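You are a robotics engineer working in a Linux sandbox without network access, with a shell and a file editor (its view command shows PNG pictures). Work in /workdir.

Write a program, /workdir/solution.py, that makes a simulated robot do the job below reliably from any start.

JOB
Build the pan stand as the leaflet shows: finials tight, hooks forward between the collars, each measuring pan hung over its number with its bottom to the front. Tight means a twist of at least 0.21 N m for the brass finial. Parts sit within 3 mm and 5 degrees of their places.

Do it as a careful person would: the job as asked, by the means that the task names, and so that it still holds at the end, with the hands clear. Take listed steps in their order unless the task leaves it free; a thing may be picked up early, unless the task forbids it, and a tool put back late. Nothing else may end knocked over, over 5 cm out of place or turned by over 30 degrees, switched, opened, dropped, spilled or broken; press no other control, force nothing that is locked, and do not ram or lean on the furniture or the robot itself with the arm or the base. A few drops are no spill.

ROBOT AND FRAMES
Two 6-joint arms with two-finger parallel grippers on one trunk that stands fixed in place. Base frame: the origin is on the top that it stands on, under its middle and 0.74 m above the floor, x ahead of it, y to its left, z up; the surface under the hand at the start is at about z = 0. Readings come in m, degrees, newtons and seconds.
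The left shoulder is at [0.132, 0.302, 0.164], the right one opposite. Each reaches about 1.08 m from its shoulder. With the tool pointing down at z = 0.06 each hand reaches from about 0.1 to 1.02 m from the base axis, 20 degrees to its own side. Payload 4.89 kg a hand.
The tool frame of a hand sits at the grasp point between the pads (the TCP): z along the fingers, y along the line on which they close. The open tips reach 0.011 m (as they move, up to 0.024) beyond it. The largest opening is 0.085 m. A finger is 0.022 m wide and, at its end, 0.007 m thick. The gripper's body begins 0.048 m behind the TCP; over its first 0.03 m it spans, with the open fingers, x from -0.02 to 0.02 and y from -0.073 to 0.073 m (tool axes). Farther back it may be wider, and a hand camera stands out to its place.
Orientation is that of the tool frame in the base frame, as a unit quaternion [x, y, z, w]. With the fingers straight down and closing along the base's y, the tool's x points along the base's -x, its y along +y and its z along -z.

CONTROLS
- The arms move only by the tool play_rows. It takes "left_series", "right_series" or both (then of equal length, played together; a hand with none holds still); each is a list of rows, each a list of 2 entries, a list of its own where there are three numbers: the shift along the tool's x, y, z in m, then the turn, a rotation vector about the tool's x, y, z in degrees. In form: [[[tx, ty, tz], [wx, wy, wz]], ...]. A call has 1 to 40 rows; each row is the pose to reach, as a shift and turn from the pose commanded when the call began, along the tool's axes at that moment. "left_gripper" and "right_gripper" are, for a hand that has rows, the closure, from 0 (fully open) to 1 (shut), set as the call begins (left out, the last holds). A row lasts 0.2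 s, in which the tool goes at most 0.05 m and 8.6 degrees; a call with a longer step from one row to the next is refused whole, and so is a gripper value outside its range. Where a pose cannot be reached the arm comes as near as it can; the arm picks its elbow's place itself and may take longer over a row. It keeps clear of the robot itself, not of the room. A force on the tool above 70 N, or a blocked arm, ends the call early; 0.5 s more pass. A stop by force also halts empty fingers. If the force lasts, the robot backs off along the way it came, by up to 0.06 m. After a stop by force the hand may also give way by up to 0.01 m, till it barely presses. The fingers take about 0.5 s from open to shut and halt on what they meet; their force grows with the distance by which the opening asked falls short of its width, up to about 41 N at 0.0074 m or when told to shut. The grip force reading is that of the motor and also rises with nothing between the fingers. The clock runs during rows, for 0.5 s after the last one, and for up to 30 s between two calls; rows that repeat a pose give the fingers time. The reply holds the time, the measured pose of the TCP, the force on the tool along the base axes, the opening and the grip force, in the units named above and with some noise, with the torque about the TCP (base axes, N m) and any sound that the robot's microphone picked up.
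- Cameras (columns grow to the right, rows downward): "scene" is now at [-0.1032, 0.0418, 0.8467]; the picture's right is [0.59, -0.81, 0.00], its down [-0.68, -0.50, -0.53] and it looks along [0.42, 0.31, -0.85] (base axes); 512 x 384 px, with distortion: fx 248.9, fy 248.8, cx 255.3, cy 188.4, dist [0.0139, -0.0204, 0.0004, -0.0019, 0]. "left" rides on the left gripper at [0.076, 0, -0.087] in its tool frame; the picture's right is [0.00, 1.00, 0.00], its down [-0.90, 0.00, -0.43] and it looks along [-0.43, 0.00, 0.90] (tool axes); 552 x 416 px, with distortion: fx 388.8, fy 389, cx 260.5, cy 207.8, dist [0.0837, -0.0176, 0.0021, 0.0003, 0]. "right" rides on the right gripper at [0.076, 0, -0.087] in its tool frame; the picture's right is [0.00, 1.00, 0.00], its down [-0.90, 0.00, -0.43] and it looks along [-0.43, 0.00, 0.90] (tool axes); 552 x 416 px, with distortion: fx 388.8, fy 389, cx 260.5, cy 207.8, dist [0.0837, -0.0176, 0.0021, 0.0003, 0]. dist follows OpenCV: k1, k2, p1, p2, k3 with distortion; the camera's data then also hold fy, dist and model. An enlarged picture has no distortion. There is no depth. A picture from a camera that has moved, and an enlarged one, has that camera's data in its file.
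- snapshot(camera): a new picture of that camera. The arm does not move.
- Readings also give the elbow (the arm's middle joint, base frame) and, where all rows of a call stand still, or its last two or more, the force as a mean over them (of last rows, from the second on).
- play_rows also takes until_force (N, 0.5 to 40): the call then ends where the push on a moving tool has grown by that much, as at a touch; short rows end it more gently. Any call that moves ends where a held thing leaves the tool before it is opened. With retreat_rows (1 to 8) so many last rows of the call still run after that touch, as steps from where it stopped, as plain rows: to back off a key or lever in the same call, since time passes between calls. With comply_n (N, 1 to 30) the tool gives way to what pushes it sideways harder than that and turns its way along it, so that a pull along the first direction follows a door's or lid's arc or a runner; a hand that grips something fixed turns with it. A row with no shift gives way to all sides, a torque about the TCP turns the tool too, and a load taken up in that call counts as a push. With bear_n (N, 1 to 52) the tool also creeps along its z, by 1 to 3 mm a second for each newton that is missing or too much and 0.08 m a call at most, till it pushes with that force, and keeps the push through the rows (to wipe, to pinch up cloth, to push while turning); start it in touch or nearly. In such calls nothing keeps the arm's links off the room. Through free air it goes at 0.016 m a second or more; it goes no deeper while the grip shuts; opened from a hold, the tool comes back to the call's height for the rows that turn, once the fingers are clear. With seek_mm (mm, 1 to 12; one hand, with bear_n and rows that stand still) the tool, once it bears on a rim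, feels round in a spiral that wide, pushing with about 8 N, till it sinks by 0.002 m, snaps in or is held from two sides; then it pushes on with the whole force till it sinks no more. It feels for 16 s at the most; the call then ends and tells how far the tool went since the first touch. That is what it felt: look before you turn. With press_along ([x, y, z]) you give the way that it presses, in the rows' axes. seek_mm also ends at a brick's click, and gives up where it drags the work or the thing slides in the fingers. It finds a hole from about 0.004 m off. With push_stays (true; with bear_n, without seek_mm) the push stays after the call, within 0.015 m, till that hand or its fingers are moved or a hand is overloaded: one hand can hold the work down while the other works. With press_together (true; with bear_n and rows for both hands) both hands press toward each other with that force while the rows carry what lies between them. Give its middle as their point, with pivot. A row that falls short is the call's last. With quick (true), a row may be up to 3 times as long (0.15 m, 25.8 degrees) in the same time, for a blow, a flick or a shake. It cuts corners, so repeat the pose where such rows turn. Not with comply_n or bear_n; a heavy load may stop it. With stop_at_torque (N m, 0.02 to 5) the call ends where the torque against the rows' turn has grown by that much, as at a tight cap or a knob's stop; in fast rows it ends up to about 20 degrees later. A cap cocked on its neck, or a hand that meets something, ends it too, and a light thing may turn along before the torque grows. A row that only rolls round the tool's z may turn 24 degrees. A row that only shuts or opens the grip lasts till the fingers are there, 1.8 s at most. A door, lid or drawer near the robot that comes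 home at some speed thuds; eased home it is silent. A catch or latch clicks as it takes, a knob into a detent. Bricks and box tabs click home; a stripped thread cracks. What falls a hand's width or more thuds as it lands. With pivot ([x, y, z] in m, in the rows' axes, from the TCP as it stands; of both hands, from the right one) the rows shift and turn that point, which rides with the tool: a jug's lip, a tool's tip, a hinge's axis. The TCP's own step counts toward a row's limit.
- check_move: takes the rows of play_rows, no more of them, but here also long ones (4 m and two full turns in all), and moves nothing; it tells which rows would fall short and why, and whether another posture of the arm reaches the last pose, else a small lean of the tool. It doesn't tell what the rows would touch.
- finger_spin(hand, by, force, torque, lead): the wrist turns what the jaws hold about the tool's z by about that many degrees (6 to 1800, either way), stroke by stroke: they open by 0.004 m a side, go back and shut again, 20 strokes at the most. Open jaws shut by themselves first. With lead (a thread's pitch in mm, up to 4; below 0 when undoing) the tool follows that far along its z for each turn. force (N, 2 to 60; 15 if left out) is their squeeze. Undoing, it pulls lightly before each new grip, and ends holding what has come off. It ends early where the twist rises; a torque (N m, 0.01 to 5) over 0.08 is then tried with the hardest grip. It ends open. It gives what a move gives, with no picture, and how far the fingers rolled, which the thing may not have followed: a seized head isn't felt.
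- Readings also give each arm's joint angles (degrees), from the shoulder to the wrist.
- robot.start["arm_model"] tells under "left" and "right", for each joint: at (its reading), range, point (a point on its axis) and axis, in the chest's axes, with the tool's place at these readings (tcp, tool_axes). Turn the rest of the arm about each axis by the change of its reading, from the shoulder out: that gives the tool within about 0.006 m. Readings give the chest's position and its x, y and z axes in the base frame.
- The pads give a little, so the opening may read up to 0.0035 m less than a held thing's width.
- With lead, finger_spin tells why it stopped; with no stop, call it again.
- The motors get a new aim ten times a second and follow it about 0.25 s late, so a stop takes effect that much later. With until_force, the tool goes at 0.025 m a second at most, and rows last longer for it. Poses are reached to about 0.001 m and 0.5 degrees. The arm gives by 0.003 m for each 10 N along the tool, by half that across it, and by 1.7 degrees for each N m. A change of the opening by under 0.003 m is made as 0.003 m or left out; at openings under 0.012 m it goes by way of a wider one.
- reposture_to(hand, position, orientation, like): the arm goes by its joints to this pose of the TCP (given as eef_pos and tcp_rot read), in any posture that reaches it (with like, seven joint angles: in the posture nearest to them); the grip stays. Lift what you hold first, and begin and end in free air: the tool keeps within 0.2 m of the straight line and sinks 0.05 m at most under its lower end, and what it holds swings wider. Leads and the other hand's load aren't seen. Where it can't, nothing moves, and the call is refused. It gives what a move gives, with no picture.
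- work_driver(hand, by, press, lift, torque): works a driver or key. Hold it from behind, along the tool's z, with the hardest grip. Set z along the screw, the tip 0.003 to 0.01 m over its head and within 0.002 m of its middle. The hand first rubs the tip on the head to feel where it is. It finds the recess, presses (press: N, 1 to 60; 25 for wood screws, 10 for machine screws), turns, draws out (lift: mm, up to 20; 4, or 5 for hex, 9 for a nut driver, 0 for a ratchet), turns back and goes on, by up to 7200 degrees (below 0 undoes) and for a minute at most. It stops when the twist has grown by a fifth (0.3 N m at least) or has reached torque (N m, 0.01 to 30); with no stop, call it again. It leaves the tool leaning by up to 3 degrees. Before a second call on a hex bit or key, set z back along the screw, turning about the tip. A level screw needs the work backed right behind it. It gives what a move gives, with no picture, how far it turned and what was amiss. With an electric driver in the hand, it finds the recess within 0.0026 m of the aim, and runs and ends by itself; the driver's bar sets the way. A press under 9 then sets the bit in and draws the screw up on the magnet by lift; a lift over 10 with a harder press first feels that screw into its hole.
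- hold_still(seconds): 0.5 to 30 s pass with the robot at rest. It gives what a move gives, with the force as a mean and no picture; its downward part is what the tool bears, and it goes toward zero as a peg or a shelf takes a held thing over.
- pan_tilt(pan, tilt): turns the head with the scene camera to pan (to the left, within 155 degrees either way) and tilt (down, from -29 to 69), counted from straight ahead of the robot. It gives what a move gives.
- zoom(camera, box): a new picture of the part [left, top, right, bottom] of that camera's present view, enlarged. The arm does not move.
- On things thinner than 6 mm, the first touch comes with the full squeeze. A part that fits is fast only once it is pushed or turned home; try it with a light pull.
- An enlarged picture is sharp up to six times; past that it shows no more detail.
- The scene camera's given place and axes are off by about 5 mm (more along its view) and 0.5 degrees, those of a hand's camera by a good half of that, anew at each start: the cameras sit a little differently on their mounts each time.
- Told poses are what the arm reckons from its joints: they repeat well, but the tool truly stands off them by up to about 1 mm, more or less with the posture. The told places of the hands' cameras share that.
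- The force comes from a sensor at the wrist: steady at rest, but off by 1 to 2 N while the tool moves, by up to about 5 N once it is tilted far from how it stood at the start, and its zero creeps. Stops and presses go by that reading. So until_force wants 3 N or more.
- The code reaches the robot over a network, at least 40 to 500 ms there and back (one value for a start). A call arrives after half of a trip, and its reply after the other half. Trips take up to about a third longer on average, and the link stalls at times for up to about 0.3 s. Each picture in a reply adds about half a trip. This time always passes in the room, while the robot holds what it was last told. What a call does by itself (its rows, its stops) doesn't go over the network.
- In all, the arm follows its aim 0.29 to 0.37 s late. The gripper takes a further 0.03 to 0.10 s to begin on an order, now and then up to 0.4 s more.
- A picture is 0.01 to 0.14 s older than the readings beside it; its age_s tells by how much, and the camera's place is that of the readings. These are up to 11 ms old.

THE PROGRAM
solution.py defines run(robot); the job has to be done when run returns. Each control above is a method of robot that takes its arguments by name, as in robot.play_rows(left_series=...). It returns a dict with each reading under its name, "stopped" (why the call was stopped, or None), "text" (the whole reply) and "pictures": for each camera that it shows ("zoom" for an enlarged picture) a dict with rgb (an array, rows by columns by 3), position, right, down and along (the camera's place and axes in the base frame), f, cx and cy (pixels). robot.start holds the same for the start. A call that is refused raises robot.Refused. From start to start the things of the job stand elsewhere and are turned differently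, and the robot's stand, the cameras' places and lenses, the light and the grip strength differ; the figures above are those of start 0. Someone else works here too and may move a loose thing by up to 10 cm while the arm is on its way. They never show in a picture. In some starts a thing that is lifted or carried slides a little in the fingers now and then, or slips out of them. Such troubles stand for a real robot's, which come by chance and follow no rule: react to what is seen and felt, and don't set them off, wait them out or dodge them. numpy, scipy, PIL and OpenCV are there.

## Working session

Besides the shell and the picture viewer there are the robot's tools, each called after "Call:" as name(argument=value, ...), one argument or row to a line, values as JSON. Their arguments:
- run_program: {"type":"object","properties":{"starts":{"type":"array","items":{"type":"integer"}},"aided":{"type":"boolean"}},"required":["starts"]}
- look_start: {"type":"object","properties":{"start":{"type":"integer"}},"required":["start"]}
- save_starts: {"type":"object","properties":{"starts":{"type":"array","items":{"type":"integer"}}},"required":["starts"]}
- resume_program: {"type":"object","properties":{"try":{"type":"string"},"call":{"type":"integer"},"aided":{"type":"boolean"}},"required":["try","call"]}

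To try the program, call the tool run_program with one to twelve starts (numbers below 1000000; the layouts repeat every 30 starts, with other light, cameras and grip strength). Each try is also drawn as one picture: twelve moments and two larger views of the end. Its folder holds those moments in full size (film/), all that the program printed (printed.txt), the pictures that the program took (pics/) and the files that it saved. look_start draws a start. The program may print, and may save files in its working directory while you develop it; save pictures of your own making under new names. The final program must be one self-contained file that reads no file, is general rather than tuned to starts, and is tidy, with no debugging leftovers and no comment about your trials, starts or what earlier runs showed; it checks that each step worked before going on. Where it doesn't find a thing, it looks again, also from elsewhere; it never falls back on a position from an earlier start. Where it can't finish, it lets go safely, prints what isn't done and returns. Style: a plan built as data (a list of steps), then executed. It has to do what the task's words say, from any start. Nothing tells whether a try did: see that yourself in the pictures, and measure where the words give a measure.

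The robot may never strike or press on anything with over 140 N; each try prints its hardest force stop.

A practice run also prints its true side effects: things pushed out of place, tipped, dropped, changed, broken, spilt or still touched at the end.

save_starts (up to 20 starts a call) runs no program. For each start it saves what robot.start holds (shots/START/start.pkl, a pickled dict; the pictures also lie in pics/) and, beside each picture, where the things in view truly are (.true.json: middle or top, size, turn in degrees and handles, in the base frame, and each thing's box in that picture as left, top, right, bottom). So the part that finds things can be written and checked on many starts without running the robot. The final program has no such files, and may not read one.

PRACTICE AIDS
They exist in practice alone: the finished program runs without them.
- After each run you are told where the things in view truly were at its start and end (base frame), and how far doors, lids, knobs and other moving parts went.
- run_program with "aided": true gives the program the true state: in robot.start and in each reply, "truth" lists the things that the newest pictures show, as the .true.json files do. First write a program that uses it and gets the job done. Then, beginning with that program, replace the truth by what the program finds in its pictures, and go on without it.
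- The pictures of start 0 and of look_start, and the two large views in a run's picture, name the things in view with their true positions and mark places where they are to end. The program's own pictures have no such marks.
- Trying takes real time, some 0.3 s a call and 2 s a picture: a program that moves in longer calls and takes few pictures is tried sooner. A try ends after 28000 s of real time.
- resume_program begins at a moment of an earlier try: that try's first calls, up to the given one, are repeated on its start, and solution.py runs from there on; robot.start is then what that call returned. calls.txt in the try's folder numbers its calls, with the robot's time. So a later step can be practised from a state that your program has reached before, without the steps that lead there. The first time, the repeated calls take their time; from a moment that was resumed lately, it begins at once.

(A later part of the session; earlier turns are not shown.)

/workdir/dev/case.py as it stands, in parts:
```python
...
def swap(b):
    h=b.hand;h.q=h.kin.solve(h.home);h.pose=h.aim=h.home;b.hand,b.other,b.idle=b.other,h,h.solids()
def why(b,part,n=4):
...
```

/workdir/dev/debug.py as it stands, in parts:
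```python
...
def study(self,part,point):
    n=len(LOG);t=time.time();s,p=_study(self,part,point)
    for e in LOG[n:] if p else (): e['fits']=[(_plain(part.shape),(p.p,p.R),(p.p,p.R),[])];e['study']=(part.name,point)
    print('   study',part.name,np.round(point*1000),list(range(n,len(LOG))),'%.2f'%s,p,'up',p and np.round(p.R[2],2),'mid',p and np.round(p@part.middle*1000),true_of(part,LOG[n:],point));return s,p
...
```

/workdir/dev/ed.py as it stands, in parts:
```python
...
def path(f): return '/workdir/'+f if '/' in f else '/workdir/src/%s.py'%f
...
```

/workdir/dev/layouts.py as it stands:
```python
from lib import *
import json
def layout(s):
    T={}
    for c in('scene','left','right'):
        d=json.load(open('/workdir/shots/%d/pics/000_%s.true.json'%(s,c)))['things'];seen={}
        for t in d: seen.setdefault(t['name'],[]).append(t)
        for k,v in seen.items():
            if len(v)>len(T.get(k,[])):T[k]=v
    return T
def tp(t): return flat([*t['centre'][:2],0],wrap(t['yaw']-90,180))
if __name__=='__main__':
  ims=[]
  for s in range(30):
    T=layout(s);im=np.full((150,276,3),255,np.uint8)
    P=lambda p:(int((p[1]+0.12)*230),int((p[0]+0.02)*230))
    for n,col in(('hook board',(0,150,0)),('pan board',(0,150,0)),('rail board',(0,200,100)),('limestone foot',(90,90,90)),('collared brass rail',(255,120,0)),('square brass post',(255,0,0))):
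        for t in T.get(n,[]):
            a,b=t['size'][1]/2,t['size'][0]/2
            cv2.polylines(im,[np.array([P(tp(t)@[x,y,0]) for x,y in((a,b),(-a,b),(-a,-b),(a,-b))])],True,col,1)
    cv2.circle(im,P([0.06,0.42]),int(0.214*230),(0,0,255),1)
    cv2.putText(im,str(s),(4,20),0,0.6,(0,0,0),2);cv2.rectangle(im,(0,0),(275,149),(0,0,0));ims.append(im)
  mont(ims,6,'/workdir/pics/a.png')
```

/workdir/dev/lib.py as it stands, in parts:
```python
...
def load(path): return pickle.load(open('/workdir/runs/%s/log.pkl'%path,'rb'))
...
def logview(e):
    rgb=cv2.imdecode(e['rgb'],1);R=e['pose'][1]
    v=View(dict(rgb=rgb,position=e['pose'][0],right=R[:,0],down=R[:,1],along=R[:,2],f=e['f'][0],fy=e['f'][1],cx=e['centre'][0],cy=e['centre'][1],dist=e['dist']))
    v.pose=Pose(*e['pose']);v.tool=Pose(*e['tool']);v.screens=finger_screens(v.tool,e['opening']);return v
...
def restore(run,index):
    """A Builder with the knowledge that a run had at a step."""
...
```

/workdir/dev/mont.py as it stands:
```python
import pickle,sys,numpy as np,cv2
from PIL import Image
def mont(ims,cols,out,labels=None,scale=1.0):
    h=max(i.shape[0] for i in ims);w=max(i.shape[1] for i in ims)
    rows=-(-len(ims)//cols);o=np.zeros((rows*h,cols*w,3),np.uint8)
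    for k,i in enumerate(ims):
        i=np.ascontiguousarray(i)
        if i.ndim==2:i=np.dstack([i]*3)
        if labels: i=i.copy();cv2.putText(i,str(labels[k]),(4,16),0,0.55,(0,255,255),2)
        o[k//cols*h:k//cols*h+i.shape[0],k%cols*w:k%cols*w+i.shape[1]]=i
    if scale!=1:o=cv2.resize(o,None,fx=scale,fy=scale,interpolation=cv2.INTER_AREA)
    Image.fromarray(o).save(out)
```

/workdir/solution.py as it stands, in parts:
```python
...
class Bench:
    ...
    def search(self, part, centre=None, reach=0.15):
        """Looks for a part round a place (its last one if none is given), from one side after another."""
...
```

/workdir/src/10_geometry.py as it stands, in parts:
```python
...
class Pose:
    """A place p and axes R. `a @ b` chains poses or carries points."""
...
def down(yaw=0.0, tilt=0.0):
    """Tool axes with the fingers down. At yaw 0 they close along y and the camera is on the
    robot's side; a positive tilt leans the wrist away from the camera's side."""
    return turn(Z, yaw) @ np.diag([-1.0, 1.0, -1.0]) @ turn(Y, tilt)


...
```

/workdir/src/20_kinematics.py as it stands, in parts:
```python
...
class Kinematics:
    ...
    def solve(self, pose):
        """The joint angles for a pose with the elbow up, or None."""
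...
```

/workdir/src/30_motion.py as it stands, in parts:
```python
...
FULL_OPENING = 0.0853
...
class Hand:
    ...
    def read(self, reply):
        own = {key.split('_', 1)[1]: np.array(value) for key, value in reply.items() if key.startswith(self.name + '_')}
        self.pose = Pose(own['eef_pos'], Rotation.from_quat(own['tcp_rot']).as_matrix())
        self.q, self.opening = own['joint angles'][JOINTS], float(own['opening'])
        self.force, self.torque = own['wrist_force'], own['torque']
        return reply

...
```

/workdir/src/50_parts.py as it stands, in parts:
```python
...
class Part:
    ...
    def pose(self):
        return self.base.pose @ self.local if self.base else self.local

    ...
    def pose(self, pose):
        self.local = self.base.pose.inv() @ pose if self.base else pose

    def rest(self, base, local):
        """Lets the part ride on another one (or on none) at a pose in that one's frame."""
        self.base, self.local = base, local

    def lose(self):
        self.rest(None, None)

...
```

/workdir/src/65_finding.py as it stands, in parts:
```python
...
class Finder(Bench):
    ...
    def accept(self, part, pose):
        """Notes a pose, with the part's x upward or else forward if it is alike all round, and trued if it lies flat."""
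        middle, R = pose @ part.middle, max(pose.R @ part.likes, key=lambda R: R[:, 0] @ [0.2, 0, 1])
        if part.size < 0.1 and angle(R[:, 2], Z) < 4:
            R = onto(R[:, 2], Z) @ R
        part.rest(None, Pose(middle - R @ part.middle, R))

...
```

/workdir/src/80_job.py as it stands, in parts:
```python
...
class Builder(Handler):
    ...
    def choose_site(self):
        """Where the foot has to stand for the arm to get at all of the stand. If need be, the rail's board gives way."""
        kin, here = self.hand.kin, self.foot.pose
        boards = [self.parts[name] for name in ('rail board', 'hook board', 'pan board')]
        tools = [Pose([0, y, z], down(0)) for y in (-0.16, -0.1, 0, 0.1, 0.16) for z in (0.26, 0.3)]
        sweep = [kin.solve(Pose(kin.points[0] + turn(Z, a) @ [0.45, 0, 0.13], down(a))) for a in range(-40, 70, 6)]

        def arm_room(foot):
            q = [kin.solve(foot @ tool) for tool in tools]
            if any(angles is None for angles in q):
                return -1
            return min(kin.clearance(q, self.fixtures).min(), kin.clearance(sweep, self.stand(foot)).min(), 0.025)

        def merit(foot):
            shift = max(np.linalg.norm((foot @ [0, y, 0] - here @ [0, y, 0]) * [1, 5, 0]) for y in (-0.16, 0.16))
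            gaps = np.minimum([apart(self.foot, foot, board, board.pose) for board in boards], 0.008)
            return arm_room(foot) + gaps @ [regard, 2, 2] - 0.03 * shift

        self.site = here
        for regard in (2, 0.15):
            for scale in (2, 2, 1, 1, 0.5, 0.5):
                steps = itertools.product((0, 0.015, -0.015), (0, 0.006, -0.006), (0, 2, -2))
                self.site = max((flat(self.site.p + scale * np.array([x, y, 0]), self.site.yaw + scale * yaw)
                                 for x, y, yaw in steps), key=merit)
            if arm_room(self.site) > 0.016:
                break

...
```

```bash
cd /workdir; dev/rec.sh 041_start184 10 2>&1 | cut -c1-200 | awk '!seen[$0]++' | head -40; dev/rec.sh 041_start183 10 | tail -8|cut -c1-200; dev/rec.sh 041_start185 10 2>/dev/null| head; ls runs | grep ^041; cat dev/lib.py | head -90; cat dev/show.py
```

```text
--- 041_start184
 move left rail [432 422 37][ 77 -0. -179] to [460 418 25 ][-2 0. 0. ]
 SLIP finial 1 at [404 236 213]
  ch (347 205)51.3 |
 study finial 1 [347 205 20] v92 0.47 up[-0.87 -0.08 -0.49] [340 210 11]
finial 1: there is no room to take the finial 1
Not done: finial 1
 move left finial 2 [484 212 37][-150 -11 180] to [493 117 12 ][0. 0. 0.]
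 SLIP finial 2 at [494 463 62]
  ch (491 423)47.2 |
 study finial 2 [491 423 20] v102 0.76 up[0. 0. 1.] [494 422 27]
 refit post 2 [105, 106] 0.12 FAILED [-0. 0. 0.] mm [ 0.65 -1.03 -1.02] deg
finial 2: the post 2 is not in its socket
 move left finial 2 [497 423 42][-148 -11 180 ] to [493 117 12 ][0. 0. 0.]
The pan stand is built.
041_start174
041_start175
041_start176
041_start177
041_start178
041_start179
041_start180
041_start181
041_start182
041_start183
041_start184
041_start193
import sys,pickle,glob,time,os
sys.path.insert(0,'/workdir/dev')
from mont import mont
for f in sorted(glob.glob('/workdir/src/[0-9]*.py')): exec(compile(open(f).read(),f,'exec'))
np.set_printoptions(precision=3,suppress=True,linewidth=200)
def pic(r): return list(r['pictures'].values())[0]
def overlay(view,items,scale=1,crop=None):
    im=cv2.resize(view.rgb,None,fx=scale,fy=scale,interpolation=cv2.INTER_CUBIC).copy()
    allp=[]
    for shape,pose in items:
        pts,px,n,_=view.edges(shape,pose)
        if not len(px): continue
        w=agreement(view,shape,pose)[:,1]**2
        allp.append(px)
        for p,ww in zip(px,w):
            q=np.round((p+0.5)*scale-0.5).astype(int)
            cv2.rectangle(im,tuple(q-(scale>1)*0),tuple(q+1),(0,255,255) if ww>0.15 else (255,0,255),-1)
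    if crop and allp:
        c=(np.vstack(allp).min(0)+np.vstack(allp).max(0))/2*scale
        w,h=crop; x=int(np.clip(c[0]-w/2,0,max(im.shape[1]-w,0)));y=int(np.clip(c[1]-h/2,0,max(im.shape[0]-h,0)))
        im=im[y:y+h,x:x+w]
    return im
def matches(view, shape, pose, blur):
    rows, pixels, normals,_ = view.edges(shape, pose)
    if not len(rows):
        return rows, pixels, normals, np.zeros(0)
    offsets, clear = view.steps(pixels, normals, 2.5 * blur)
    weight = clear ** 2 * np.exp(-0.5 * (offsets / blur) ** 2)
    best = np.arange(len(rows)), weight.argmax(1)
    return rows, pixels + offsets[best][:, None] * normals, normals, weight[best]
def dimfit(groups,par,free,blurs=(5,3,2,1.5,1,1,1),prior=3.0):
    """groups: list of (views, maker(par)->(shape,pose)); par: dict; free: names. Fits by re-matching edges."""
    par=dict(par);p0=dict(par)
    for blur in blurs:
        rows=[];res=[];W=[]
        for views,maker in groups:
            shape,pose=maker(par)
            for v in views:
                eye=pose.inv()@v.pose.p
                def allpts(shape,pose,like=None):
                    eye=pose.inv()@v.pose.p
                    r=[s.edges(eye,step) for s in shape if s.drawn]
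                    return r
                pts,tgt,nrm,w=matches(v,shape,pose,blur);pts=pts[:,:3]
                if not len(pts): continue
                # attach each point to its solid, in normalised solid coordinates
                step=4*min(np.linalg.norm(s.pose.p-eye) for s in shape)/v.f[0]
                own=np.zeros(len(pts),int);bd=np.full(len(pts),9.)
                for k,s in enumerate(shape):
                    if not s.drawn: continue
                    e=s.edges(eye,step)[:,:3]
                    if not len(e): continue
                    d=np.linalg.norm(pts[:,None]-e[None],axis=2).min(1);own[d<bd]=k;bd=np.minimum(bd,d)
                loc=np.array([(shape[k].pose.inv()@p)/np.maximum(shape[k].half,1e-9) for k,p in zip(own,pts)])
                def miss(pp):
                    sh,po=maker(pp);P=np.zeros_like(pts)
                    for k in set(own): P[own==k]=sh[k].pose@(loc[own==k]*sh[k].half)
                    return ((v.project(po@P)-tgt)*nrm).sum(1)
                m=miss(par);J=np.stack([(miss({**par,n:par[n]+0.01})-m)/0.01 for n in free],1)
                rows.append(J);res.append(m);W.append(w)
        J=np.vstack(rows);m=np.concatenate(res);w=np.concatenate(W);st=np.zeros(len(free))
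        cur=np.array([par[n]-p0[n] for n in free])
        for _ in range(5):
            t=w/(1+((m+J@st)/(0.5*blur))**2)/(0.5*blur)**2*0.25
            Hm=(J.T*t)@J+np.eye(len(free))/prior**2
            st=-np.linalg.solve(Hm,(J.T*t)@m+cur/prior**2)
        for n,s in zip(free,st): par[n]+=s
    sd=np.sqrt(np.diag(np.linalg.inv(Hm)))
    return par,dict(zip(free,sd))
def show(par,sd): print('  '.join('%s=%.2f(%.2f)'%(n,par[n],sd[n]) for n in sd))
def load(path): return pickle.load(open('/workdir/runs/%s/log.pkl'%path,'rb'))
def truths(L,name):
    best=[]
    for r in L:
        t=[x for x in r.get('truth',[]) if x['name']==name]
        if len(t)>len(best): best=t
    return best
def toolof(r):
    h=r['hand'];return Pose(h['left_eef_pos'],Rotation.from_quat(h['left_tcp_rot']).as_matrix()),h['left_opening']
def mkview(r,mount=CAMERA):
    T,o=toolof(r);v=View(pic(r),T@mount,finger_screens(T,o));v.tool=T;return v
def unplain(L): return [Solid(k,Pose(p,R),h,d) for k,p,R,h,d in L]
def logview(e):
    rgb=cv2.imdecode(e['rgb'],1);R=e['pose'][1]
    v=View(dict(rgb=rgb,position=e['pose'][0],right=R[:,0],down=R[:,1],along=R[:,2],f=e['f'][0],fy=e['f'][1],cx=e['centre'][0],cy=e['centre'][1],dist=e['dist']))
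    v.pose=Pose(*e['pose']);v.tool=Pose(*e['tool']);v.screens=finger_screens(v.tool,e['opening']);return v
def rundir(s):
    return s if '_' in str(s) else sorted(os.path.basename(d) for d in glob.glob('/workdir/runs/*_start%s'%s))[-1]
PARKED={'right_eef_pos':[0.48,-0.45,0.33],'right_tcp_rot':[0,1,0,0],'right_joint angles':[-22.6,-12.6,0,103.6,91,90,-22.6],'right_opening':0.0853,'right_wrist_force':[0,0,0],'right_torque':[0,0,0]}
class Fake:
from lib import *
# usage: show.py start n n n...  (r suffix: raw; f: film frame)
L=load(rundir(sys.argv[1]));ims=[];lab=[]
for a in sys.argv[2:]:
    n=int(a.rstrip('r'));e=L[n];v=logview(e);im=v.rgb
    if not a.endswith('r'):
        for sh,p0,p1,scr in e['fits'][-2:]:
            v.screens=unplain(scr);v.rgb=im;im=overlay(v,[(unplain(sh),Pose(*p1))])
    ims.append(im);lab.append('%s %s'%(a,e['step']))
mont(ims,min(3,len(ims)),'/workdir/pics/a.png',lab)
```

```bash
cd /workdir; sed -n 90,140p dev/lib.py; cat dev/case.py dev/debug.py dev/dropstat.py dev/fall.py | cut -c1-260
```

```text
class Fake:
    Refused=RuntimeError
def restore(run,index):
    """A Builder with the knowledge that a run had at a step."""
    run=sorted(glob.glob('/workdir/runs/%s*'%run))[-1];S=pickle.load(open(run+'/states.pkl','rb'))[index]
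    r=Fake();r.start={'left_torque':[0,0,0],**PARKED,**S['start'],**S['reply'],'pictures':{'left':S['lens']}};b=Builder(r)
    for k,v in S['poses'].items(): setattr(b,k,Pose(*v))
    for k,v in S['other'].items(): setattr(b,k,v)
    for k,v in S['parts'].items(): b.parts[k].pose=v and Pose(*v)
    for k,v in S['bases'].items():
        if v: b.parts[k].rest(b.parts[v],b.parts[v].pose.inv()@b.parts[k].pose)
    b.fixtures=unplain(S['fixtures']);b.hand.aim=Pose(*S['aim']);b.idle=b.other.solids();return b
def blame(b,tool,opening,but=()):
    q=b.hand.kin.solve(tool)
    if q is None: return 'unreachable'
    out={'self':b.hand.kin.clearance(q,[])[0]}
    for k,s in enumerate(b.fixtures+b.idle): out['fix%d'%k]=b.hand.kin.clearance(q,[s])[0]
    f=finger_balls(opening)
    for n,p in b.parts.items():
        if p.pose is not None and p not in but:
            out[n]=b.hand.kin.clearance(q,p.solids())[0]
            out['f '+n]=0.008+4*min((s.distance(tool@f[:,:3])-f[:,3]).min() for s in p.solids())
    return ', '.join('%s %.0f'%(k,v*1000) for k,v in sorted(out.items(),key=lambda kv:kv[1])[:2] if v<0.03)
from layouts import *
import lib
def case(f):
    S=pickle.load(open(f if '/' in f else '/tmp/fall_%s.pkl'%f,'rb'));r=Fake();r.start=pickle.load(open('/workdir/shots/%d/start.pkl'%S['s'],'rb'));b=Builder(r)
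    for n,p in S['parts'].items(): b.parts[n].pose=Pose(*p)
    b.fixtures=unplain(S['fixtures']);b.other.q=b.other.kin.solve(b.other.home);b.other.pose=b.other.aim=b.other.home;b.idle=b.other.solids();b.wall=S['wall'];part=b.parts[S['part']];b.accept(part,Pose(*S['pose']))
    t=Pose([0.5,0.3,0.3],down(0));b.hand.q=b.hand.kin.solve(t);b.hand.pose=b.hand.aim=t
    return b,part,S
def swap(b):
    h=b.hand;h.q=h.kin.solve(h.home);h.pose=h.aim=h.home;b.hand,b.other,b.idle=b.other,h,h.solids()
def why(b,part,n=4):
    import collections
    room=b.room;b.room=lambda *a:1;allp=list(b.pinches(part));del b.room;ok=list(b.pinches(part));print(b.hand.name,len(allp),'pinches,',len(ok),'with arm room')
    if not ok:
        r=sorted(allp,key=lambda p:-b.room(backed(p[1],0.05),p[3]+0.012,[part]))
        for c,a,s,w in r[:n]: print('   z',a.R[:,2],'y',a.R[:,1],w,blame(b,backed(a,0.05),w+0.012,[part]))
    out=[]
    for c,a,s,w in ok:
        best=None
        for depth,aside,op in itertools.product((0.008,0.005,0.0025,0),(0,.003,-.003),(w+0.016,w+0.009)):
            T=a@Pose([aside,0,depth-finger_tip(w)]);bulk=np.vstack([finger_balls(op),b.hand.kin.palm])
            own=min((so.distance(T@bulk[:,:3])-bulk[:,3]).min() for so in part.solids());by=min((0,0.015,HOVER),key=lambda by:b.room(backed(T,by),op,[part]))
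            m=min(b.room(backed(T,by),op,[part])-0.009,own-0.001)
            if best is None or m>best[0]: best=(m,own,by,T,op,depth,w)
        out.append(best)
    for m,own,by,T,op,depth,w in sorted(out,key=lambda o:-o[0])[:n]: print('   margin %.1f own %.1f by %.3f depth %.4f w %.3f'%(m*1000,own*1000,by,depth,w),'z',T.R[:,2],'y',T.R[:,1],blame(b,backed(T,by),op,[part]),bool(b.hand.route(backed(T,HOVER),op)))
if __name__=='__main__':
    for c in sys.argv[1:]:
        b,part,S=case(c);print(c,part.name,part.pose@part.middle,'foot',b.foot.pose);why(b,part);swap(b);why(b,part)


# ---- dev only
import pickle,time,traceback
np.set_printoptions(precision=4,suppress=True,linewidth=200)
T0=[time.time()];CAP=[2500];READ={};LOG=[];STEP=[''];NCALL=[0];TRUTH={}
_fit,_score,_look=fit,Part.score,Bench.look
def _plain(shape): return [(s.kind,s.pose.p,s.pose.R,s.half,s.drawn) for s in shape]
def look(self,at=None):
    v=_look(self,at);v.n=len(LOG)
    LOG.append(dict(truth=TRUTH.get('now'),step=STEP[0],call=NCALL[0],rgb=cv2.imencode('.png',v.rgb)[1],pose=(v.pose.p,v.pose.R),tool=(v.tool.p,v.tool.R),f=v.f,centre=v.centre,dist=v.dist,opening=self.hand.opening,fits=[],held=self.held and self.held.name,grip
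      parts={n:(p.pose.p,p.pose.R) for n,p in self.parts.items() if p.pose is not None}))
    return v
Bench.look=look
def fit(views,shape,pose,*a,**k):
    out=_fit(views,shape,pose,*a,**k)
    for v in views:
        if hasattr(v,'n') and len(LOG[v.n]['fits'])<12: LOG[v.n]['fits'].append((_plain(shape),(pose.p,pose.R),(out.p,out.R),_plain(v.screens)))
    return out
_refit,_spot=Bench.refit,Bench.spot
def refit(self,part,views,*a,**k):
    before=part.pose;S=[]
    def sc(s,vs,p): r=_score(s,vs,p);S.append((r,p));return r
    Part.score=sc;ok=_refit(self,part,views,*a,**k);Part.score=_score
    print('   refit',part.name,[v.n for v in views],'%.2f'%S[0][0],'' if ok else 'FAILED',before.inv()@S[0][1]);return ok
def spot(self,part,views,*a,**k):
    S=[]
    def sc(s,vs,p): r=_score(s,vs,p);S.append(r);return r
    Part.score=sc;ok=_spot(self,part,views,*a,**k);Part.score=_score
    print('   spot',part.name,[v.n for v in views],np.round(sorted(S)[::-1][:3],2),part.pose if ok else 'FAILED');return ok
Bench.refit,Bench.spot=refit,spot
def true_of(part,entries,point=None):
    key={'hook':'saddle','fini':'finial','post':'post','rail':'brass rail'}.get(part.name[:4],'measuring')
    T={tuple(t['centre']):t for e in entries for t in e['truth'] or [] if key in t['name'] and (t['centre'][2]<0.1 or key=='post') and (point is None or np.linalg.norm(t['centre']-point)<0.1)}
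    return ' '.join('TRUE(%.0f %.0f %.0f t%s)'%(*np.array(c)*1000,t['tilt']) for c,t in T.items())
_changes=Finder.changes
def changes(self,part):
    n=len(LOG);r=_changes(self,part);print('   changes',n,true_of(part,LOG[n:]));return r
Finder.changes=changes
_gone=Handler.gone
def gone(self,part):
    r=_gone(self,part)
    if r: print('   GONE',part.name,len(LOG)-1)
    return r
Handler.gone=gone
_study=Finder.study
def study(self,part,point):
    n=len(LOG);t=time.time();s,p=_study(self,part,point)
    for e in LOG[n:] if p else (): e['fits']=[(_plain(part.shape),(p.p,p.R),(p.p,p.R),[])];e['study']=(part.name,point)
    print('   study',part.name,np.round(point*1000),list(range(n,len(LOG))),'%.2f'%s,p,'up',p and np.round(p.R[2],2),'mid',p and np.round(p@part.middle*1000),true_of(part,LOG[n:],point));return s,p
Finder.study=study
_inspect=Handler.inspect
def inspect(self,*a,**k):
    before=self.grip;S=[]
    def sc(s,vs,p): r=_score(s,vs,p);S.append(r);return r
    Part.score=sc
    try: return _inspect(self,*a,**k)
    finally:
        Part.score=_score;print('   inspect',len(LOG)-1,np.round(S,2),self.grip and before.inv()@self.grip)
Handler.inspect=inspect
class Spy:
    def __init__(s,r): s.r=r;s.start=r.start;s.Refused=r.Refused;s.clock=0
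    def __getattr__(s,n):
        def call(**k):
            if time.time()-T0[0]>CAP[0]: print('   TIME CAP');raise SystemExit
            NCALL[0]+=1;r=getattr(s.r,n)(**k);s.clock=r.get('clock',s.clock);TRUTH['now']=r.get('truth') or [];READ.update({k:v for k,v in r.items() if k.startswith(('left_','right_'))})
            t=r['text'].split('clock')[0].strip() if n not in('snapshot','zoom') else ''
            if r.get('stopped') or n in('finger_spin',) or 'seek_mm' in k or any(w in r['text'] for w in('leant','out of reach','sound','heard','click','thud')): print('   #%d %s'%(NCALL[0],n),'|',brief(r['text']))
            return r
        return call
def brief(t):
    return ' '.join(l for l in t.split('\n') if not l.startswith(('left_','right_','chest','head','clock','left joints','right joints')))[:500].replace('the force on the tool changed by as much as was asked; the commanded pose now lies on the row\'s line, as f
PARKED={'right_eef_pos':[0.48,-0.45,0.33],'right_tcp_rot':[0,1,0,0],'right_joint angles':[-22.6,-12.6,0,103.6,91,90,-22.6],'right_opening':0.0853,'right_wrist_force':[0,0,0],'right_torque':[0,0,0]}
_run=run;_execute=globals().get('execute')
def run(robot):
    t0=time.time();spy=Spy(robot)
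    if RESUME: spy.start={'left_torque':[0,0,0],**PARKED,**RESUME['start'],**RESUME['reply'],'pictures':{'left':RESUME['lens']}}
    START[0]=spy.start;READ.update({k:v for k,v in spy.start.items() if k.startswith(('left_','right_'))})
    import sys,io
    out=sys.stdout;sys.stdout=buf=io.StringIO()
    try: _run(spy)
    except Exception: print(traceback.format_exc())
    sys.stdout=out;open('notes.txt','w').write(buf.getvalue());print(STEP[0],'|',buf.getvalue().strip().split('\n')[-1][:200])
    print('END clock %.0f real %.0f calls %d pics %d'%(spy.clock,time.time()-t0,NCALL[0],len(LOG)))
    pickle.dump(LOG,open('log.pkl','wb'))
def _state(b):
    P=lambda p:None if p is None else (p.p,p.R)
    d={k:P(v) for k,v in vars(b).items() if isinstance(v,Pose)}
    other={k:v for k,v in vars(b).items() if isinstance(v,(int,float,str,bool,np.floating))}
    return dict(poses=d,other=other,parts={n:P(p.pose) for n,p in b.parts.items()},bases={n:p.base and p.base.name for n,p in b.parts.items()},origins={n:P(p.origin) for n,p in b.parts.items()},before=[LOG[v.n] for v in b.before] if KEEP[0] else [],fixtures=_p
      start={k:v for k,v in START[0].items() if k in('arm_model','chest position')},lens={k:(np.zeros((416,552,3),np.uint8) if k=='rgb' else v) for k,v in START[0]['pictures']['left'].items()},
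      reply=dict(READ),call=NCALL[0])
_forget=Handler.forget;STOP=[False];KEEP=[False]
def forget(b):
    print('   SLIP',b.held.name,'hand',b.hand.pose,'part',b.hand.pose@b.grip,'from',b.held.origin)
    _forget(b);KEEP[0]=True;STATES[100+len([k for k in STATES if k>99])]=dict(_state(b),index=INDEX[0],name='slip');KEEP[0]=False;pickle.dump(STATES,open('states.pkl','wb'))
    if STOP[0]: raise SystemExit
Handler.forget=forget;INDEX=[0]
START=[None];RESUME=None;UNTIL=None;STATES={}
def execute(b,plan):
    first=0
    if RESUME:
        first=RESUME['index'];NCALL[0]=RESUME['call']
        for k,v in RESUME['poses'].items(): setattr(b,k,Pose(*v))
        for k,v in RESUME['other'].items(): setattr(b,k,v)
        for k,v in RESUME['parts'].items(): b.parts[k].pose=v and Pose(*v)
        for k,v in RESUME['bases'].items():
            if v: b.parts[k].rest(b.parts[v],b.parts[v].pose.inv()@b.parts[k].pose)
        for k,v in RESUME.get('origins',{}).items(): b.parts[k].origin=v and Pose(*v)
        for e in RESUME.get('before',[]):
            R=e['pose'][1];v=View(dict(rgb=cv2.imdecode(e['rgb'],1),position=e['pose'][0],right=R[:,0],down=R[:,1],along=R[:,2],f=e['f'][0],fy=e['f'][1],cx=e['centre'][0],cy=e['centre'][1],dist=e['dist']));v.tool=Pose(*e['tool']);v.n=len(LOG);LOG.append(e);b.b
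        b.fixtures=[Solid(k,Pose(p,R),h,d) for k,p,R,h,d in RESUME['fixtures']];b.hand.aim=Pose(*RESUME['aim']);b.idle=b.other.solids()
        if RESUME['held']: b.hold(b.parts[RESUME['held']],b.grip)
    def wrapped(index,name,step):
        def f(*args):
            if index not in STATES: STATES[index]=dict(_state(b),index=index,name=name);pickle.dump(STATES,open('states.pkl','wb'))
            if UNTIL is not None and index>=UNTIL: raise SystemExit
            INDEX[0]=index;STEP[0]=name;print('== %d %s #%d t=%.0f'%(index,name,NCALL[0],b.robot.clock))
            step(*args)
            if 'site' in name: print('   foot',b.foot.pose,'site',b.site,'wall',b.wall,'mount',CAMERA.inv()@b.mount)
        return f
    plan=[(name,need,wrapped(k,name,step),*args) for k,(name,need,step,*args) in enumerate(plan)][first:]
    try:
        if _execute: _execute(b,plan)
        else:
            for name,step,*args in plan: step(*args)
        STATES[first+len(plan)]=dict(_state(b),index=first+len(plan),name='end');pickle.dump(STATES,open('states.pkl','wb'))
    except SystemExit: pass

# dev only: lets parts fall on their way, to practise the recovery
import pickle
_play0=Hand.play;ARM=[None];DICE=[None];FALLEN=set();SHARE={'post':0.17,'rail':0.2,'fini':0.3,'hook':0.2,'ml p':0.3}
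def play(self,poses,opening=None,**o):
    if ARM[0] is not None and self.load is not None and len(poses)>8 and not o:
        if ARM[0]<len(poses)-2:
            k=int(ARM[0])+1;ARM[0]=None;rest=(poses[k:]+[poses[-1]]*8)[:8]
            _play0(self,poses[:k]);_play0(self,rest[:2],opening=min(self.opening+0.008,FULL_OPENING));_play0(self,rest[2:5],opening=0)
        else: ARM[0]=max(ARM[0]-len(poses),0)
    return _play0(self,poses,opening,**o)
Hand.play=play
_take0=Handler.take
def take(b,part,*a,**k):
    _take0(b,part,*a,**k);ARM[0]=None
    if DICE[0] is None: DICE[0]=np.random.default_rng(int(abs(b.hand.pose.p[0])*1e6))
    if STEP[0] not in FALLEN:
        FALLEN.add(STEP[0])
        if DICE[0].uniform()<next(v for k,v in SHARE.items() if k in part.name): ARM[0]=DICE[0].uniform(0,65)
Handler.take=take
"""Dry run in which each step starts with its part fallen somewhere under its way."""
from dry import *
import copy
COM={'fini':[0,0,12],'hook':[3,0,-9],'post':[0,0,102],'rail':[0,0,0]}
def stable(part,dice):
    com=np.array(COM.get(part.name[:4]) or [9,0,-0.55*PANS[part.name][1]])/1000
    P=part.skin-com;d=unit(dice.normal(size=3));step=0.2
    h=lambda d:(P@d).max()
    while step>0.002:
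        c=[unit(d+step*dice.normal(size=3)) for _ in range(40)];e=min(c,key=h)
        if h(e)<h(d)-1e-7: d=e
        else: step*=0.7
    return onto(d,-Z)
def scatter(b,part,a,goal,dice,noise=0.04):
    for _ in range(500):
        R=turn(Z,dice.uniform(0,360))@stable(part,dice)
        p=a+(goal-a)*min(dice.uniform(0,1.2),1)+noise*dice.normal(size=3)
        pose=Pose([*p[:2],0],R)@Pose(-part.middle);skin=pose@part.skin
        if skin[:,0].max()>b.wall+0.8: continue
        pose=pose.shifted(-skin[:,2].min()*Z);skin=pose@part.skin
        on=b.foot.solids()[0].distance(skin*[1,1,0]+0.01*Z)<0
        f=np.where(on,0.0215,b.floor(skin));low=skin[:,2]<0.003
        if np.ptp(f[low])>0 or f.max()>f[low].max(): continue
        pose=pose.shifted(f.max()*Z)
        if min(s.distance(pose@part.skin).min() for s in b.obstacles([part]))>-0.0005: return pose
_lean=G['leaning'];LAST=[None]
def leaning(part,place,grip,most): LAST[0]=place;return _lean(part,place,grip,most)
G['leaning']=leaning
def trial(s,kinds,seed,reps):
    P=truth(s);robot=Dry(pickle.load(open('/workdir/shots/%d/start.pkl'%s,'rb')));robot.log=[];patch(P,robot);dice=np.random.default_rng(seed);out=[]
    def locate(b,part,hint=None):
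        b.accept(part,LAST[0] if hint is not None else robot.last[part.name])
    Finder.locate=locate
    def execute(b,plan):
        robot.b=b
        for name,need,step,*a in plan:
            robot.step=name
            if name[:4]=='look' : continue
            pname=name if name in b.parts else None
            if name[:4]=='hook': pname=[h for h in b.hooks if h.base is not b.rail][0].name
            if pname and name!='foot' and any(k in name for k in kinds):
                for _ in range(reps):
                    keep={n:(p.base,p.local) for n,p in b.parts.items()};hands=[(h,dict(vars(h))) for h in (b.hand,b.other)];idle=b.idle;r=dict(robot.r)
                    part=b.parts[pname];y={'post 1':-.16,'post 2':.16,'finial 1':-.16,'finial 2':.16,'rail':0}.get(name)
                    if y is None: y=a[-1]
                    pose=scatter(b,part,part.pose.p,b.foot.pose@[0.03,y,0],dice)
                    if pose is None: continue
                    robot.last[pname]=pose;part.origin=part.pose;part.lose();robot.moves=[];robot.worst=(1,'');t=time.time();res='ok'
                    try: step(*a)
                    except Trouble as e: res=str(e)
                    rel=b.foot.pose.inv()@(pose@part.middle)
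                    out.append('%d %-9s up %s rel %s x-wall %.2f: %s moves %s worst %.0f %s %.0fs'%(s,name,np.round(pose.R[2],1),np.round(rel*1000),(pose@part.middle)[0]-b.wall,res,''.join(m[0] for m in robot.moves),robot.worst[0]*1000,robot.worst[1][len(name)
                    if res!='ok': pickle.dump(dict(s=s,name=name,part=pname,pose=(pose.p,pose.R),now=part.pose and (part.pose.p,part.pose.R),parts={n:(p.pose.p,p.pose.R) for n,p in b.parts.items() if p.pose is not None},fixtures=[(f.kind,f.pose.p,f.pose.R,f.ha
                    for n,p in b.parts.items(): p.base,p.local=keep[n]
                    [vars(h).update(d) for h,d in hands];b.hand,b.other,b.idle=hands[0][0],hands[1][0],idle;robot.r=r;b.held=b.grip=None;b.blocked=[]
            step(*a)
    G['execute']=execute
    with contextlib.redirect_stdout(io.StringIO()): G['run'](robot)
    return out
if __name__=='__main__':
    for s in map(int,sys.argv[3:]): print('\n'.join(trial(s,sys.argv[1].split(','),s,int(sys.argv[2]))),flush=True)
```

```bash
cd /workdir; for r in 030 034 035 037 040 041; do for d in runs/${r}_*; do python3 - "$d" <<'E'
import sys,re
d=sys.argv[1];t=open(d+'/notes.txt').read()
ok='The pan stand is built' in t
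s=re.findall(r'SLIP (.*?) hand .*? part \[(.*?)\]',t)
if s or not ok: print(d[5:], 'OK ' if ok else 'BAD', '; '.join('%s@%s'%(a,','.join('%d'%float(x) for x in b.split())) for a,b in s))
E
done; done
```

```text
030_start63 BAD 
030_start65 BAD 
030_start67 BAD 
030_start71 BAD 
030_start72 BAD 
030_start73 BAD 
030_start74 BAD 
030_start77 BAD 
030_start80 BAD 
030_start86 BAD 
030_start88 BAD 
030_start89 BAD 
034_start100 BAD 
034_start104 BAD 
034_start105 BAD hook 4@425,406,250
034_start106 BAD 
034_start90 BAD 
034_start91 BAD 
034_start92 BAD finial 2@421,630,227
034_start94 BAD 
034_start95 BAD 
034_start96 BAD 
034_start98 BAD 
034_start99 BAD 
035_start107 BAD 
035_start108 BAD 
035_start109 BAD 
035_start110 BAD 
035_start111 BAD 
035_start112 BAD 
035_start113 BAD 
035_start114 BAD hook 1@393,30,159
035_start115 BAD 
035_start116 BAD 
035_start117 BAD 
035_start118 BAD 
037_start138 BAD hook 2@415,382,184
037_start139 BAD 
037_start140 BAD 
037_start141 BAD 
037_start142 BAD 
037_start143 BAD 
037_start144 BAD 
037_start145 BAD finial 2@438,60,58
037_start146 BAD 
037_start147 BAD 
037_start148 BAD 
037_start149 BAD hook 1@414,468,271
040_start163 BAD 
040_start165 OK  hook 2@468,503,114; 25 ml pan@334,821,77
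040_start168 OK  60 ml pan@386,974,118; 80 ml pan@414,752,96
040_start169 BAD finial 2@515,523,122
040_start173 BAD finial 2@340,572,239; finial 2@381,-129,25
041_start176 BAD post 1@294,251,90; finial 2@443,567,62; hook 4@360,373,249
041_start177 OK  finial 2@476,251,63; hook 4@459,305,114; 40 ml pan@494,801,114
041_start178 OK  rail@530,472,53; 60 ml pan@457,419,136; 60 ml pan@471,-92,84
041_start180 OK  40 ml pan@488,800,90
041_start182 BAD hook 1@466,422,115
041_start183 OK  finial 2@494,463,62
041_start184 BAD finial 1@404,236,213
041_start193 OK  hook 2@384,561,189; 25 ml pan@279,850,85
```

```bash
cd /workdir/dev; python3 - <<'E'
from lib import *
ims=[];lab=[]
for run,ns in (('041_start182',[126,127,128]),('041_start184',[92,93,94])):
    L=load(run)
    for n in ns: ims.append(logview(L[n]).rgb);lab.append('%s %d'%(run[-3:],n))
mont(ims,3,'/workdir/pics/a.png',lab)
E
ls ../runs/041_start176 ../runs/041_start176/film | head -40; grep -n "study hook 4" ../runs/041_start176/notes.txt | head -3
```

```text
../runs/041_start176:
calls.txt
film
film.png
log.pkl
notes.txt
pics
printed.txt
solution.py
states.pkl

../runs/041_start176/film:
00_0s.png
01_57s.png
02_101s.png
03_165s.png
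04_265s.png
05_367s.png
06_597s.png
07_896s.png
08_1190s.png
09_1478s.png
10_1731s.png
11_1966s.png
```

View /workdir/pics/a.png

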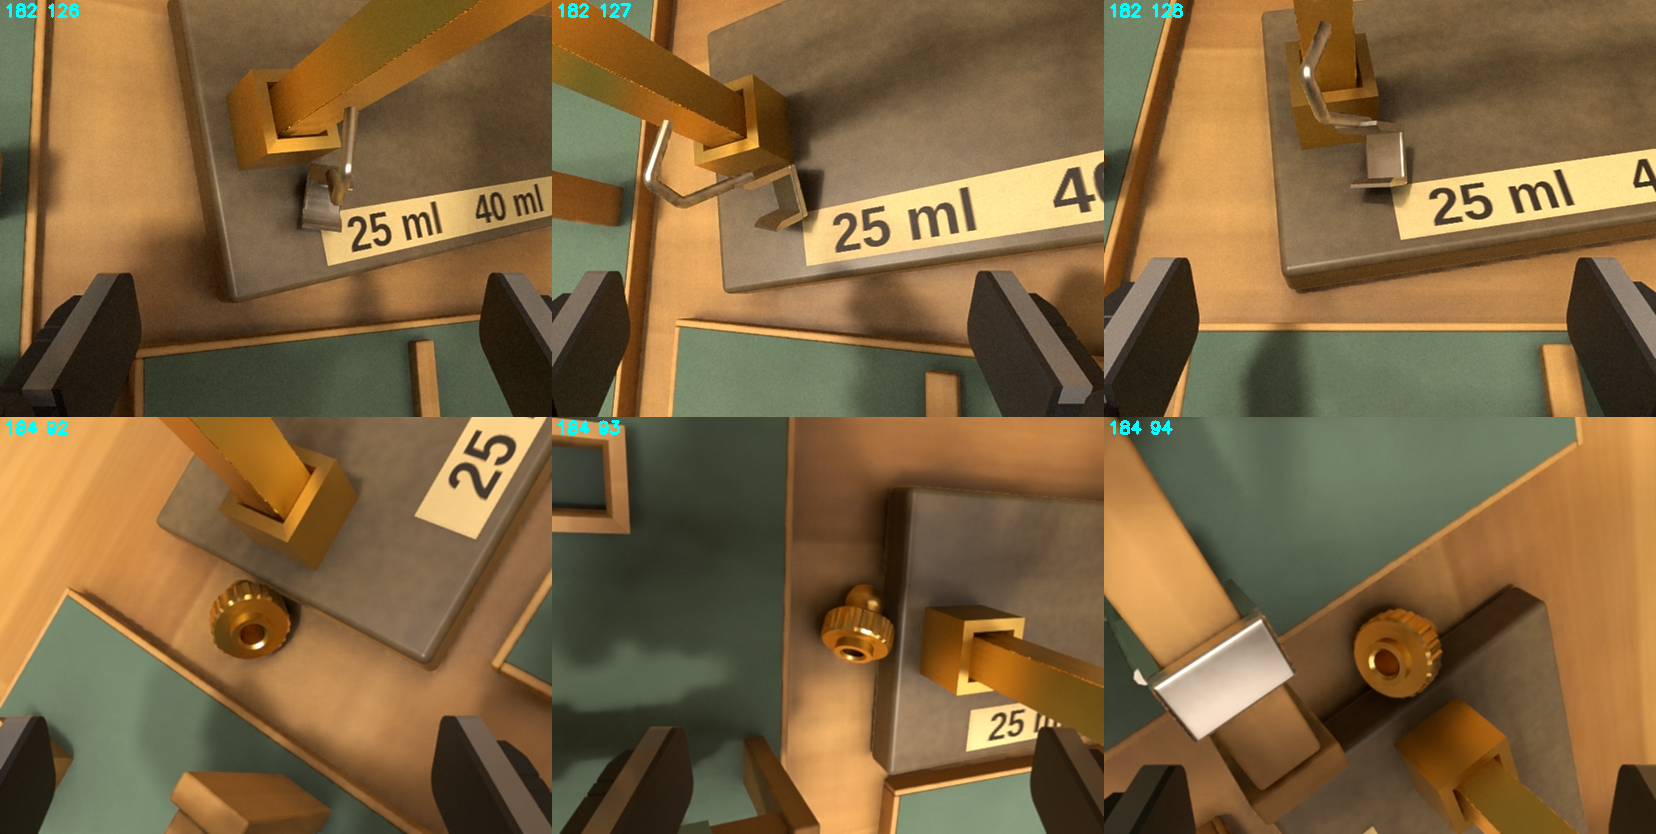

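```bash
cd /workdir/dev; cat > real.py <<'E'
"""States from real runs at the moment of a study."""
from case import *
def at(run,n,name,index=100):
    """Builder as it was at picture n, with the part at the pose that the study found."""
    b=restore(run,index);L=load(run);e=L[n]
    for k,p in b.parts.items():
        if k in e['parts']: p.rest(None,Pose(*e['parts'][k]))
        else: p.lose()
    part=b.parts[name];b.accept(part,Pose(*e['fits'][-1][2]));b.held=b.grip=None
    t=Pose([0.5,0.3,0.3],down(0));b.hand.q=b.hand.kin.solve(t);b.hand.pose=b.hand.aim=t;b.hand.opening=FULL_OPENING
    return b,part,L
E
grep -n "study hook\|study 60\|SLIP" ../runs/041_start176/notes.txt | cut -c1-230 | head -5
python3 - <<'E'
from real import *
b,part,L=at('041_start184',92,'finial 1');print(part.pose@part.middle,b.foot.pose,b.wall,b.parts['hook board'].pose);why(b,part,8);swap(b);why(b,part,8)
E
```

```text
47:   SLIP post 1 hand [292.1 252.3 277. ] mm [ 176.66  -24.37 -179.75] deg part [294.1 251.4  90. ] mm [-3.23 -0.63 -0.23] deg from [262.3 163.3  12. ] mm [-7.05 -0.14 -0.23] deg
122:   SLIP finial 2 hand [443.3 567.2  89.1] mm [ 180.     -0.23 -179.89] deg part [443.2 567.1  62.9] mm [-0.    0.23 -0.11] deg from [440.4  52.9  12. ] mm [0. 0. 0.] deg
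166:   SLIP hook 4 hand [359.7 367.7 265.1] mm [ 88.19 -28.1  179.53] deg part [360.  373.5 249.5] mm [-2.03 -0.41  0.1 ] deg from [363.6 173.7  75. ] mm [-6.04 -0.27  0.34] deg
[0.34  0.21  0.011] [346.8 407.8   0. ] mm [-0.2  0.   0. ] deg -0.23399999999999982 [392.3  63.4   0. ] mm [-0.22  0.    0.  ] deg
left 602 pinches, 54 with arm room
   margin -0.0 own 4.2 by 0.000 depth 0.0000 w 0.031 z [ 0.293  0.415 -0.861] y [-0.941  0.285 -0.183] hook board 9, hook 4 10 True
   margin -3.7 own 3.8 by 0.000 depth 0.0000 w 0.028 z [-0.613 -0.034 -0.79 ] y [ 0.775  0.171 -0.609] hook board 6, f foot 7 True
   margin -3.7 own 3.8 by 0.000 depth 0.0000 w 0.028 z [-0.613 -0.034 -0.79 ] y [-0.775 -0.171  0.609] hook board 6, f foot 7 True
   margin -3.8 own 3.9 by 0.000 depth 0.0000 w 0.028 z [-0.531  0.068 -0.845] y [-0.846 -0.106  0.523] f foot 3, hook board 6 True
   margin -3.8 own 3.9 by 0.000 depth 0.0000 w 0.028 z [-0.531  0.068 -0.845] y [ 0.846  0.106 -0.523] f foot 3, hook board 6 True
   margin -5.1 own 4.2 by 0.000 depth 0.0000 w 0.031 z [ 0.252  0.258 -0.933] y [-0.925  0.348 -0.154] f foot 1, hook board 11 True
   margin -5.8 own 4.9 by 0.000 depth 0.0000 w 0.028 z [ 0.483  0.308 -0.819] y [0.137 0.898 0.419] f hook board 0, f foot 4 True
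   margin -5.8 own 4.9 by 0.000 depth 0.0000 w 0.028 z [ 0.483  0.308 -0.819] y [-0.137 -0.898 -0.419] f hook board 0, f foot 4 True
right 602 pinches, 71 with arm room
   margin -0.0 own 4.2 by 0.000 depth 0.0000 w 0.031 z [ 0.293  0.415 -0.861] y [-0.941  0.285 -0.183] hook board 9, hook 4 10 True
   margin -3.7 own 3.8 by 0.000 depth 0.0000 w 0.028 z [-0.613 -0.034 -0.79 ] y [ 0.775  0.171 -0.609] hook board 6, f foot 7 True
   margin -3.7 own 3.8 by 0.000 depth 0.0000 w 0.028 z [-0.613 -0.034 -0.79 ] y [-0.775 -0.171  0.609] hook board 6, f foot 7 True
   margin -3.8 own 3.9 by 0.000 depth 0.0000 w 0.028 z [-0.531  0.068 -0.845] y [-0.846 -0.106  0.523] f foot 3, hook board 6 True
   margin -3.8 own 3.9 by 0.000 depth 0.0000 w 0.028 z [-0.531  0.068 -0.845] y [ 0.846  0.106 -0.523] f foot 3, hook board 6 True
   margin -4.2 own 3.7 by 0.000 depth 0.0000 w 0.028 z [ 0.1    0.325 -0.94 ] y [-0.641 -0.702 -0.31 ] post 1 5, f foot 6 True
   margin -4.2 own 3.7 by 0.000 depth 0.0000 w 0.028 z [ 0.1    0.325 -0.94 ] y [0.641 0.702 0.31 ] post 1 5, f foot 6 True
   margin -4.5 own 7.9 by 0.000 depth 0.0000 w 0.031 z [ 0.312  0.563 -0.765] y [ 0.949 -0.225  0.222] hook 4 5, hook board 7 True
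```

```bash
cd /workdir/dev; python3 - <<'E'
from lib import *
import re
rows=[]
for d in sorted(glob.glob('/workdir/runs/0[2-4]*')):
    try: t=open(d+'/notes.txt').read()
    except: continue
    if 'SLIP' not in t: continue
    forced='DICE' in open(d+'/solution.py').read() or 'ARM[0]' in open(d+'/solution.py').read()
    m=re.findall(r'foot \[.*?site \[(.*?)\]',t)
    foot=np.array(m[-1].split(),float) if m else None
    for m in re.finditer(r'SLIP (.*?) hand .*? part \[(.*?)\].*?\n((?:(?!SLIP|== ).*\n|== .*\n){0,14})',t):
        c=re.search(r'change \[(.*?)\] (\S+)',m[3])
        if not c or foot is None: continue
        p=np.array(m[2].split(),float);q=np.array(c[1].split(),float)*1000
        rows.append((m[1][:4] if 'pan' not in m[1] else 'pan',os.path.basename(d)[:3]+os.path.basename(d)[9:],'F' if forced else 'r',(p-foot).round(),(q-foot)[:2].round(),float(c[2])))
for r in sorted(rows,key=lambda r:(r[0],r[4][0])): print('%-4s %s %s from %4d %4d %3d  to %4d %4d  (%3d away) %.0f'%(r[0],r[1],r[2],*r[3],*r[4],np.linalg.norm(r[3][:2]-r[4]),r[5]))
E
```

```text
fini 039150 F from  154 -311  63  to -207  463  (854 away) 2
fini 040173 r from   28 -541  25  to  -29 -550  ( 57 away) 71
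fini 041184 r from   53 -169 213  to   -4 -201  ( 65 away) 51
fini 039154 F from   -9  160 257  to   73    9  (171 away) 40
fini 041177 r from  114 -153  63  to   76 -195  ( 56 away) 54
fini 039161 F from   -5  172 262  to   78  171  ( 83 away) 70
fini 040173 r from  -13  160 239  to   82   27  (163 away) 46
fini 039154 F from  112 -201 141  to  123 -207  ( 12 away) 62
fini 039155 F from   97  111  62  to  138  108  ( 41 away) 63
fini 040169 r from  152  113 122  to  143  113  (  9 away) 59
fini 041183 r from  146  -44  63  to  144  -85  ( 41 away) 47
fini 039153 F from  150 -310  64  to  148 -367  ( 57 away) 56
fini 039151 F from   -3  161 257  to  152  162  (155 away) 28
fini 039157 F from  153 -399  51  to  153 -388  ( 11 away) 8
fini 039152 F from  153 -181  63  to  159 -268  ( 87 away) 52
fini 038150 F from  175   74  64  to  163  -46  (120 away) 53
fini 041176 r from  130   96  63  to  208  170  (107 away) 30
fini 039161 F from   24 -157 257  to  227 -109  (208 away) 53
hook 041176 r from   47  -98 250  to -156  -67  (205 away) 54
hook 039157 F from   62 -275 112  to -104  609  (899 away) 1
hook 039161 F from   32  -92 275  to  -60 -115  ( 94 away) 60
hook 038155 F from  128 -121 115  to  -42 -225  (199 away) 42
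hook 038155 F from   77  -26 220  to  -19  -36  ( 96 away) 63
hook 039153 F from   97  -26 115  to   -9  -22  (106 away) 58
hook 041193 r from   84   15 190  to   -6   -4  ( 91 away) 68
hook 041177 r from   97  -99 114  to   -2  -84  (100 away) 53
hook 039155 F from   49 -360 109  to   25 -292  ( 72 away) 6
hook 041182 r from  126 -113 116  to   45 -142  ( 86 away) 20
hook 039157 F from   56 -417 109  to   46 -356  ( 61 away) 7
hook 038155 F from  148 -258 110  to   53 -298  (103 away) 52
hook 038155 F from  128 -233 108  to   77 -321  (101 away) 63
hook 038150 F from  167 -234 107  to   89 -119  (138 away) 62
hook 038150 F from  106  -25 115  to   90  -28  ( 16 away) 51
hook 039158 F from   96 -254 115  to   95 -266  ( 12 away) 52
hook 039159 F from  119 -319 140  to  105 -391  ( 73 away) 58
hook 040165 r from  126  -24 114  to  114  -48  ( 26 away) 29
hook 038152 F from   47 -413 115  to  241 -542  (232 away) 15
pan  038150 F from  199  356 136  to -199  255  (410 away) 38
pan  038150 F from  111  118 145  to -192  439  (441 away) 47
pan  041193 r from  -20  303  85  to  -48  272  ( 41 away) 112
pan  040165 r from   -7  294  77  to  -19  292  ( 12 away) 14
pan  040168 r from   83  407 118  to   25  411  ( 58 away) 79
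pan  038155 F from  101  -26 142  to   32 -390  (370 away) 16
pan  038155 F from  109  115 116  to   42  139  ( 71 away) 76
pan  039150 F from  118  111 103  to   48  202  (114 away) 186
pan  039157 F from  135  394  91  to   69  349  ( 79 away) 264
pan  039151 F from   96  -25  91  to   74  -80  ( 59 away) 70
pan  041178 r from  112 -486  84  to   89 -480  ( 23 away) 168
pan  041177 r from  132  397 114  to   93  384  ( 41 away) 120
pan  039159 F from   86 -100 141  to  106 -152  ( 55 away) 110
pan  040168 r from  111  185  97  to  109  229  ( 44 away) 108
pan  041180 r from  131  390  91  to  114  389  ( 17 away) 82
pan  039157 F from   89   38 137  to  151  -21  ( 85 away) 218
pan  041178 r from   99   25 136  to  177    9  ( 79 away) 84
post 041176 r from  -19 -220  90  to  -95 -268  ( 89 away) 170
post 039150 F from    7 -129  94  to  -21 -310  (183 away) 317
post 039156 F from   26   32  94  to  -11  -85  (122 away) 102
post 039158 F from   11  128  95  to  161   81  (157 away) 122
rail 041178 r from  171   79  53  to  156  -22  (102 away) 13
```

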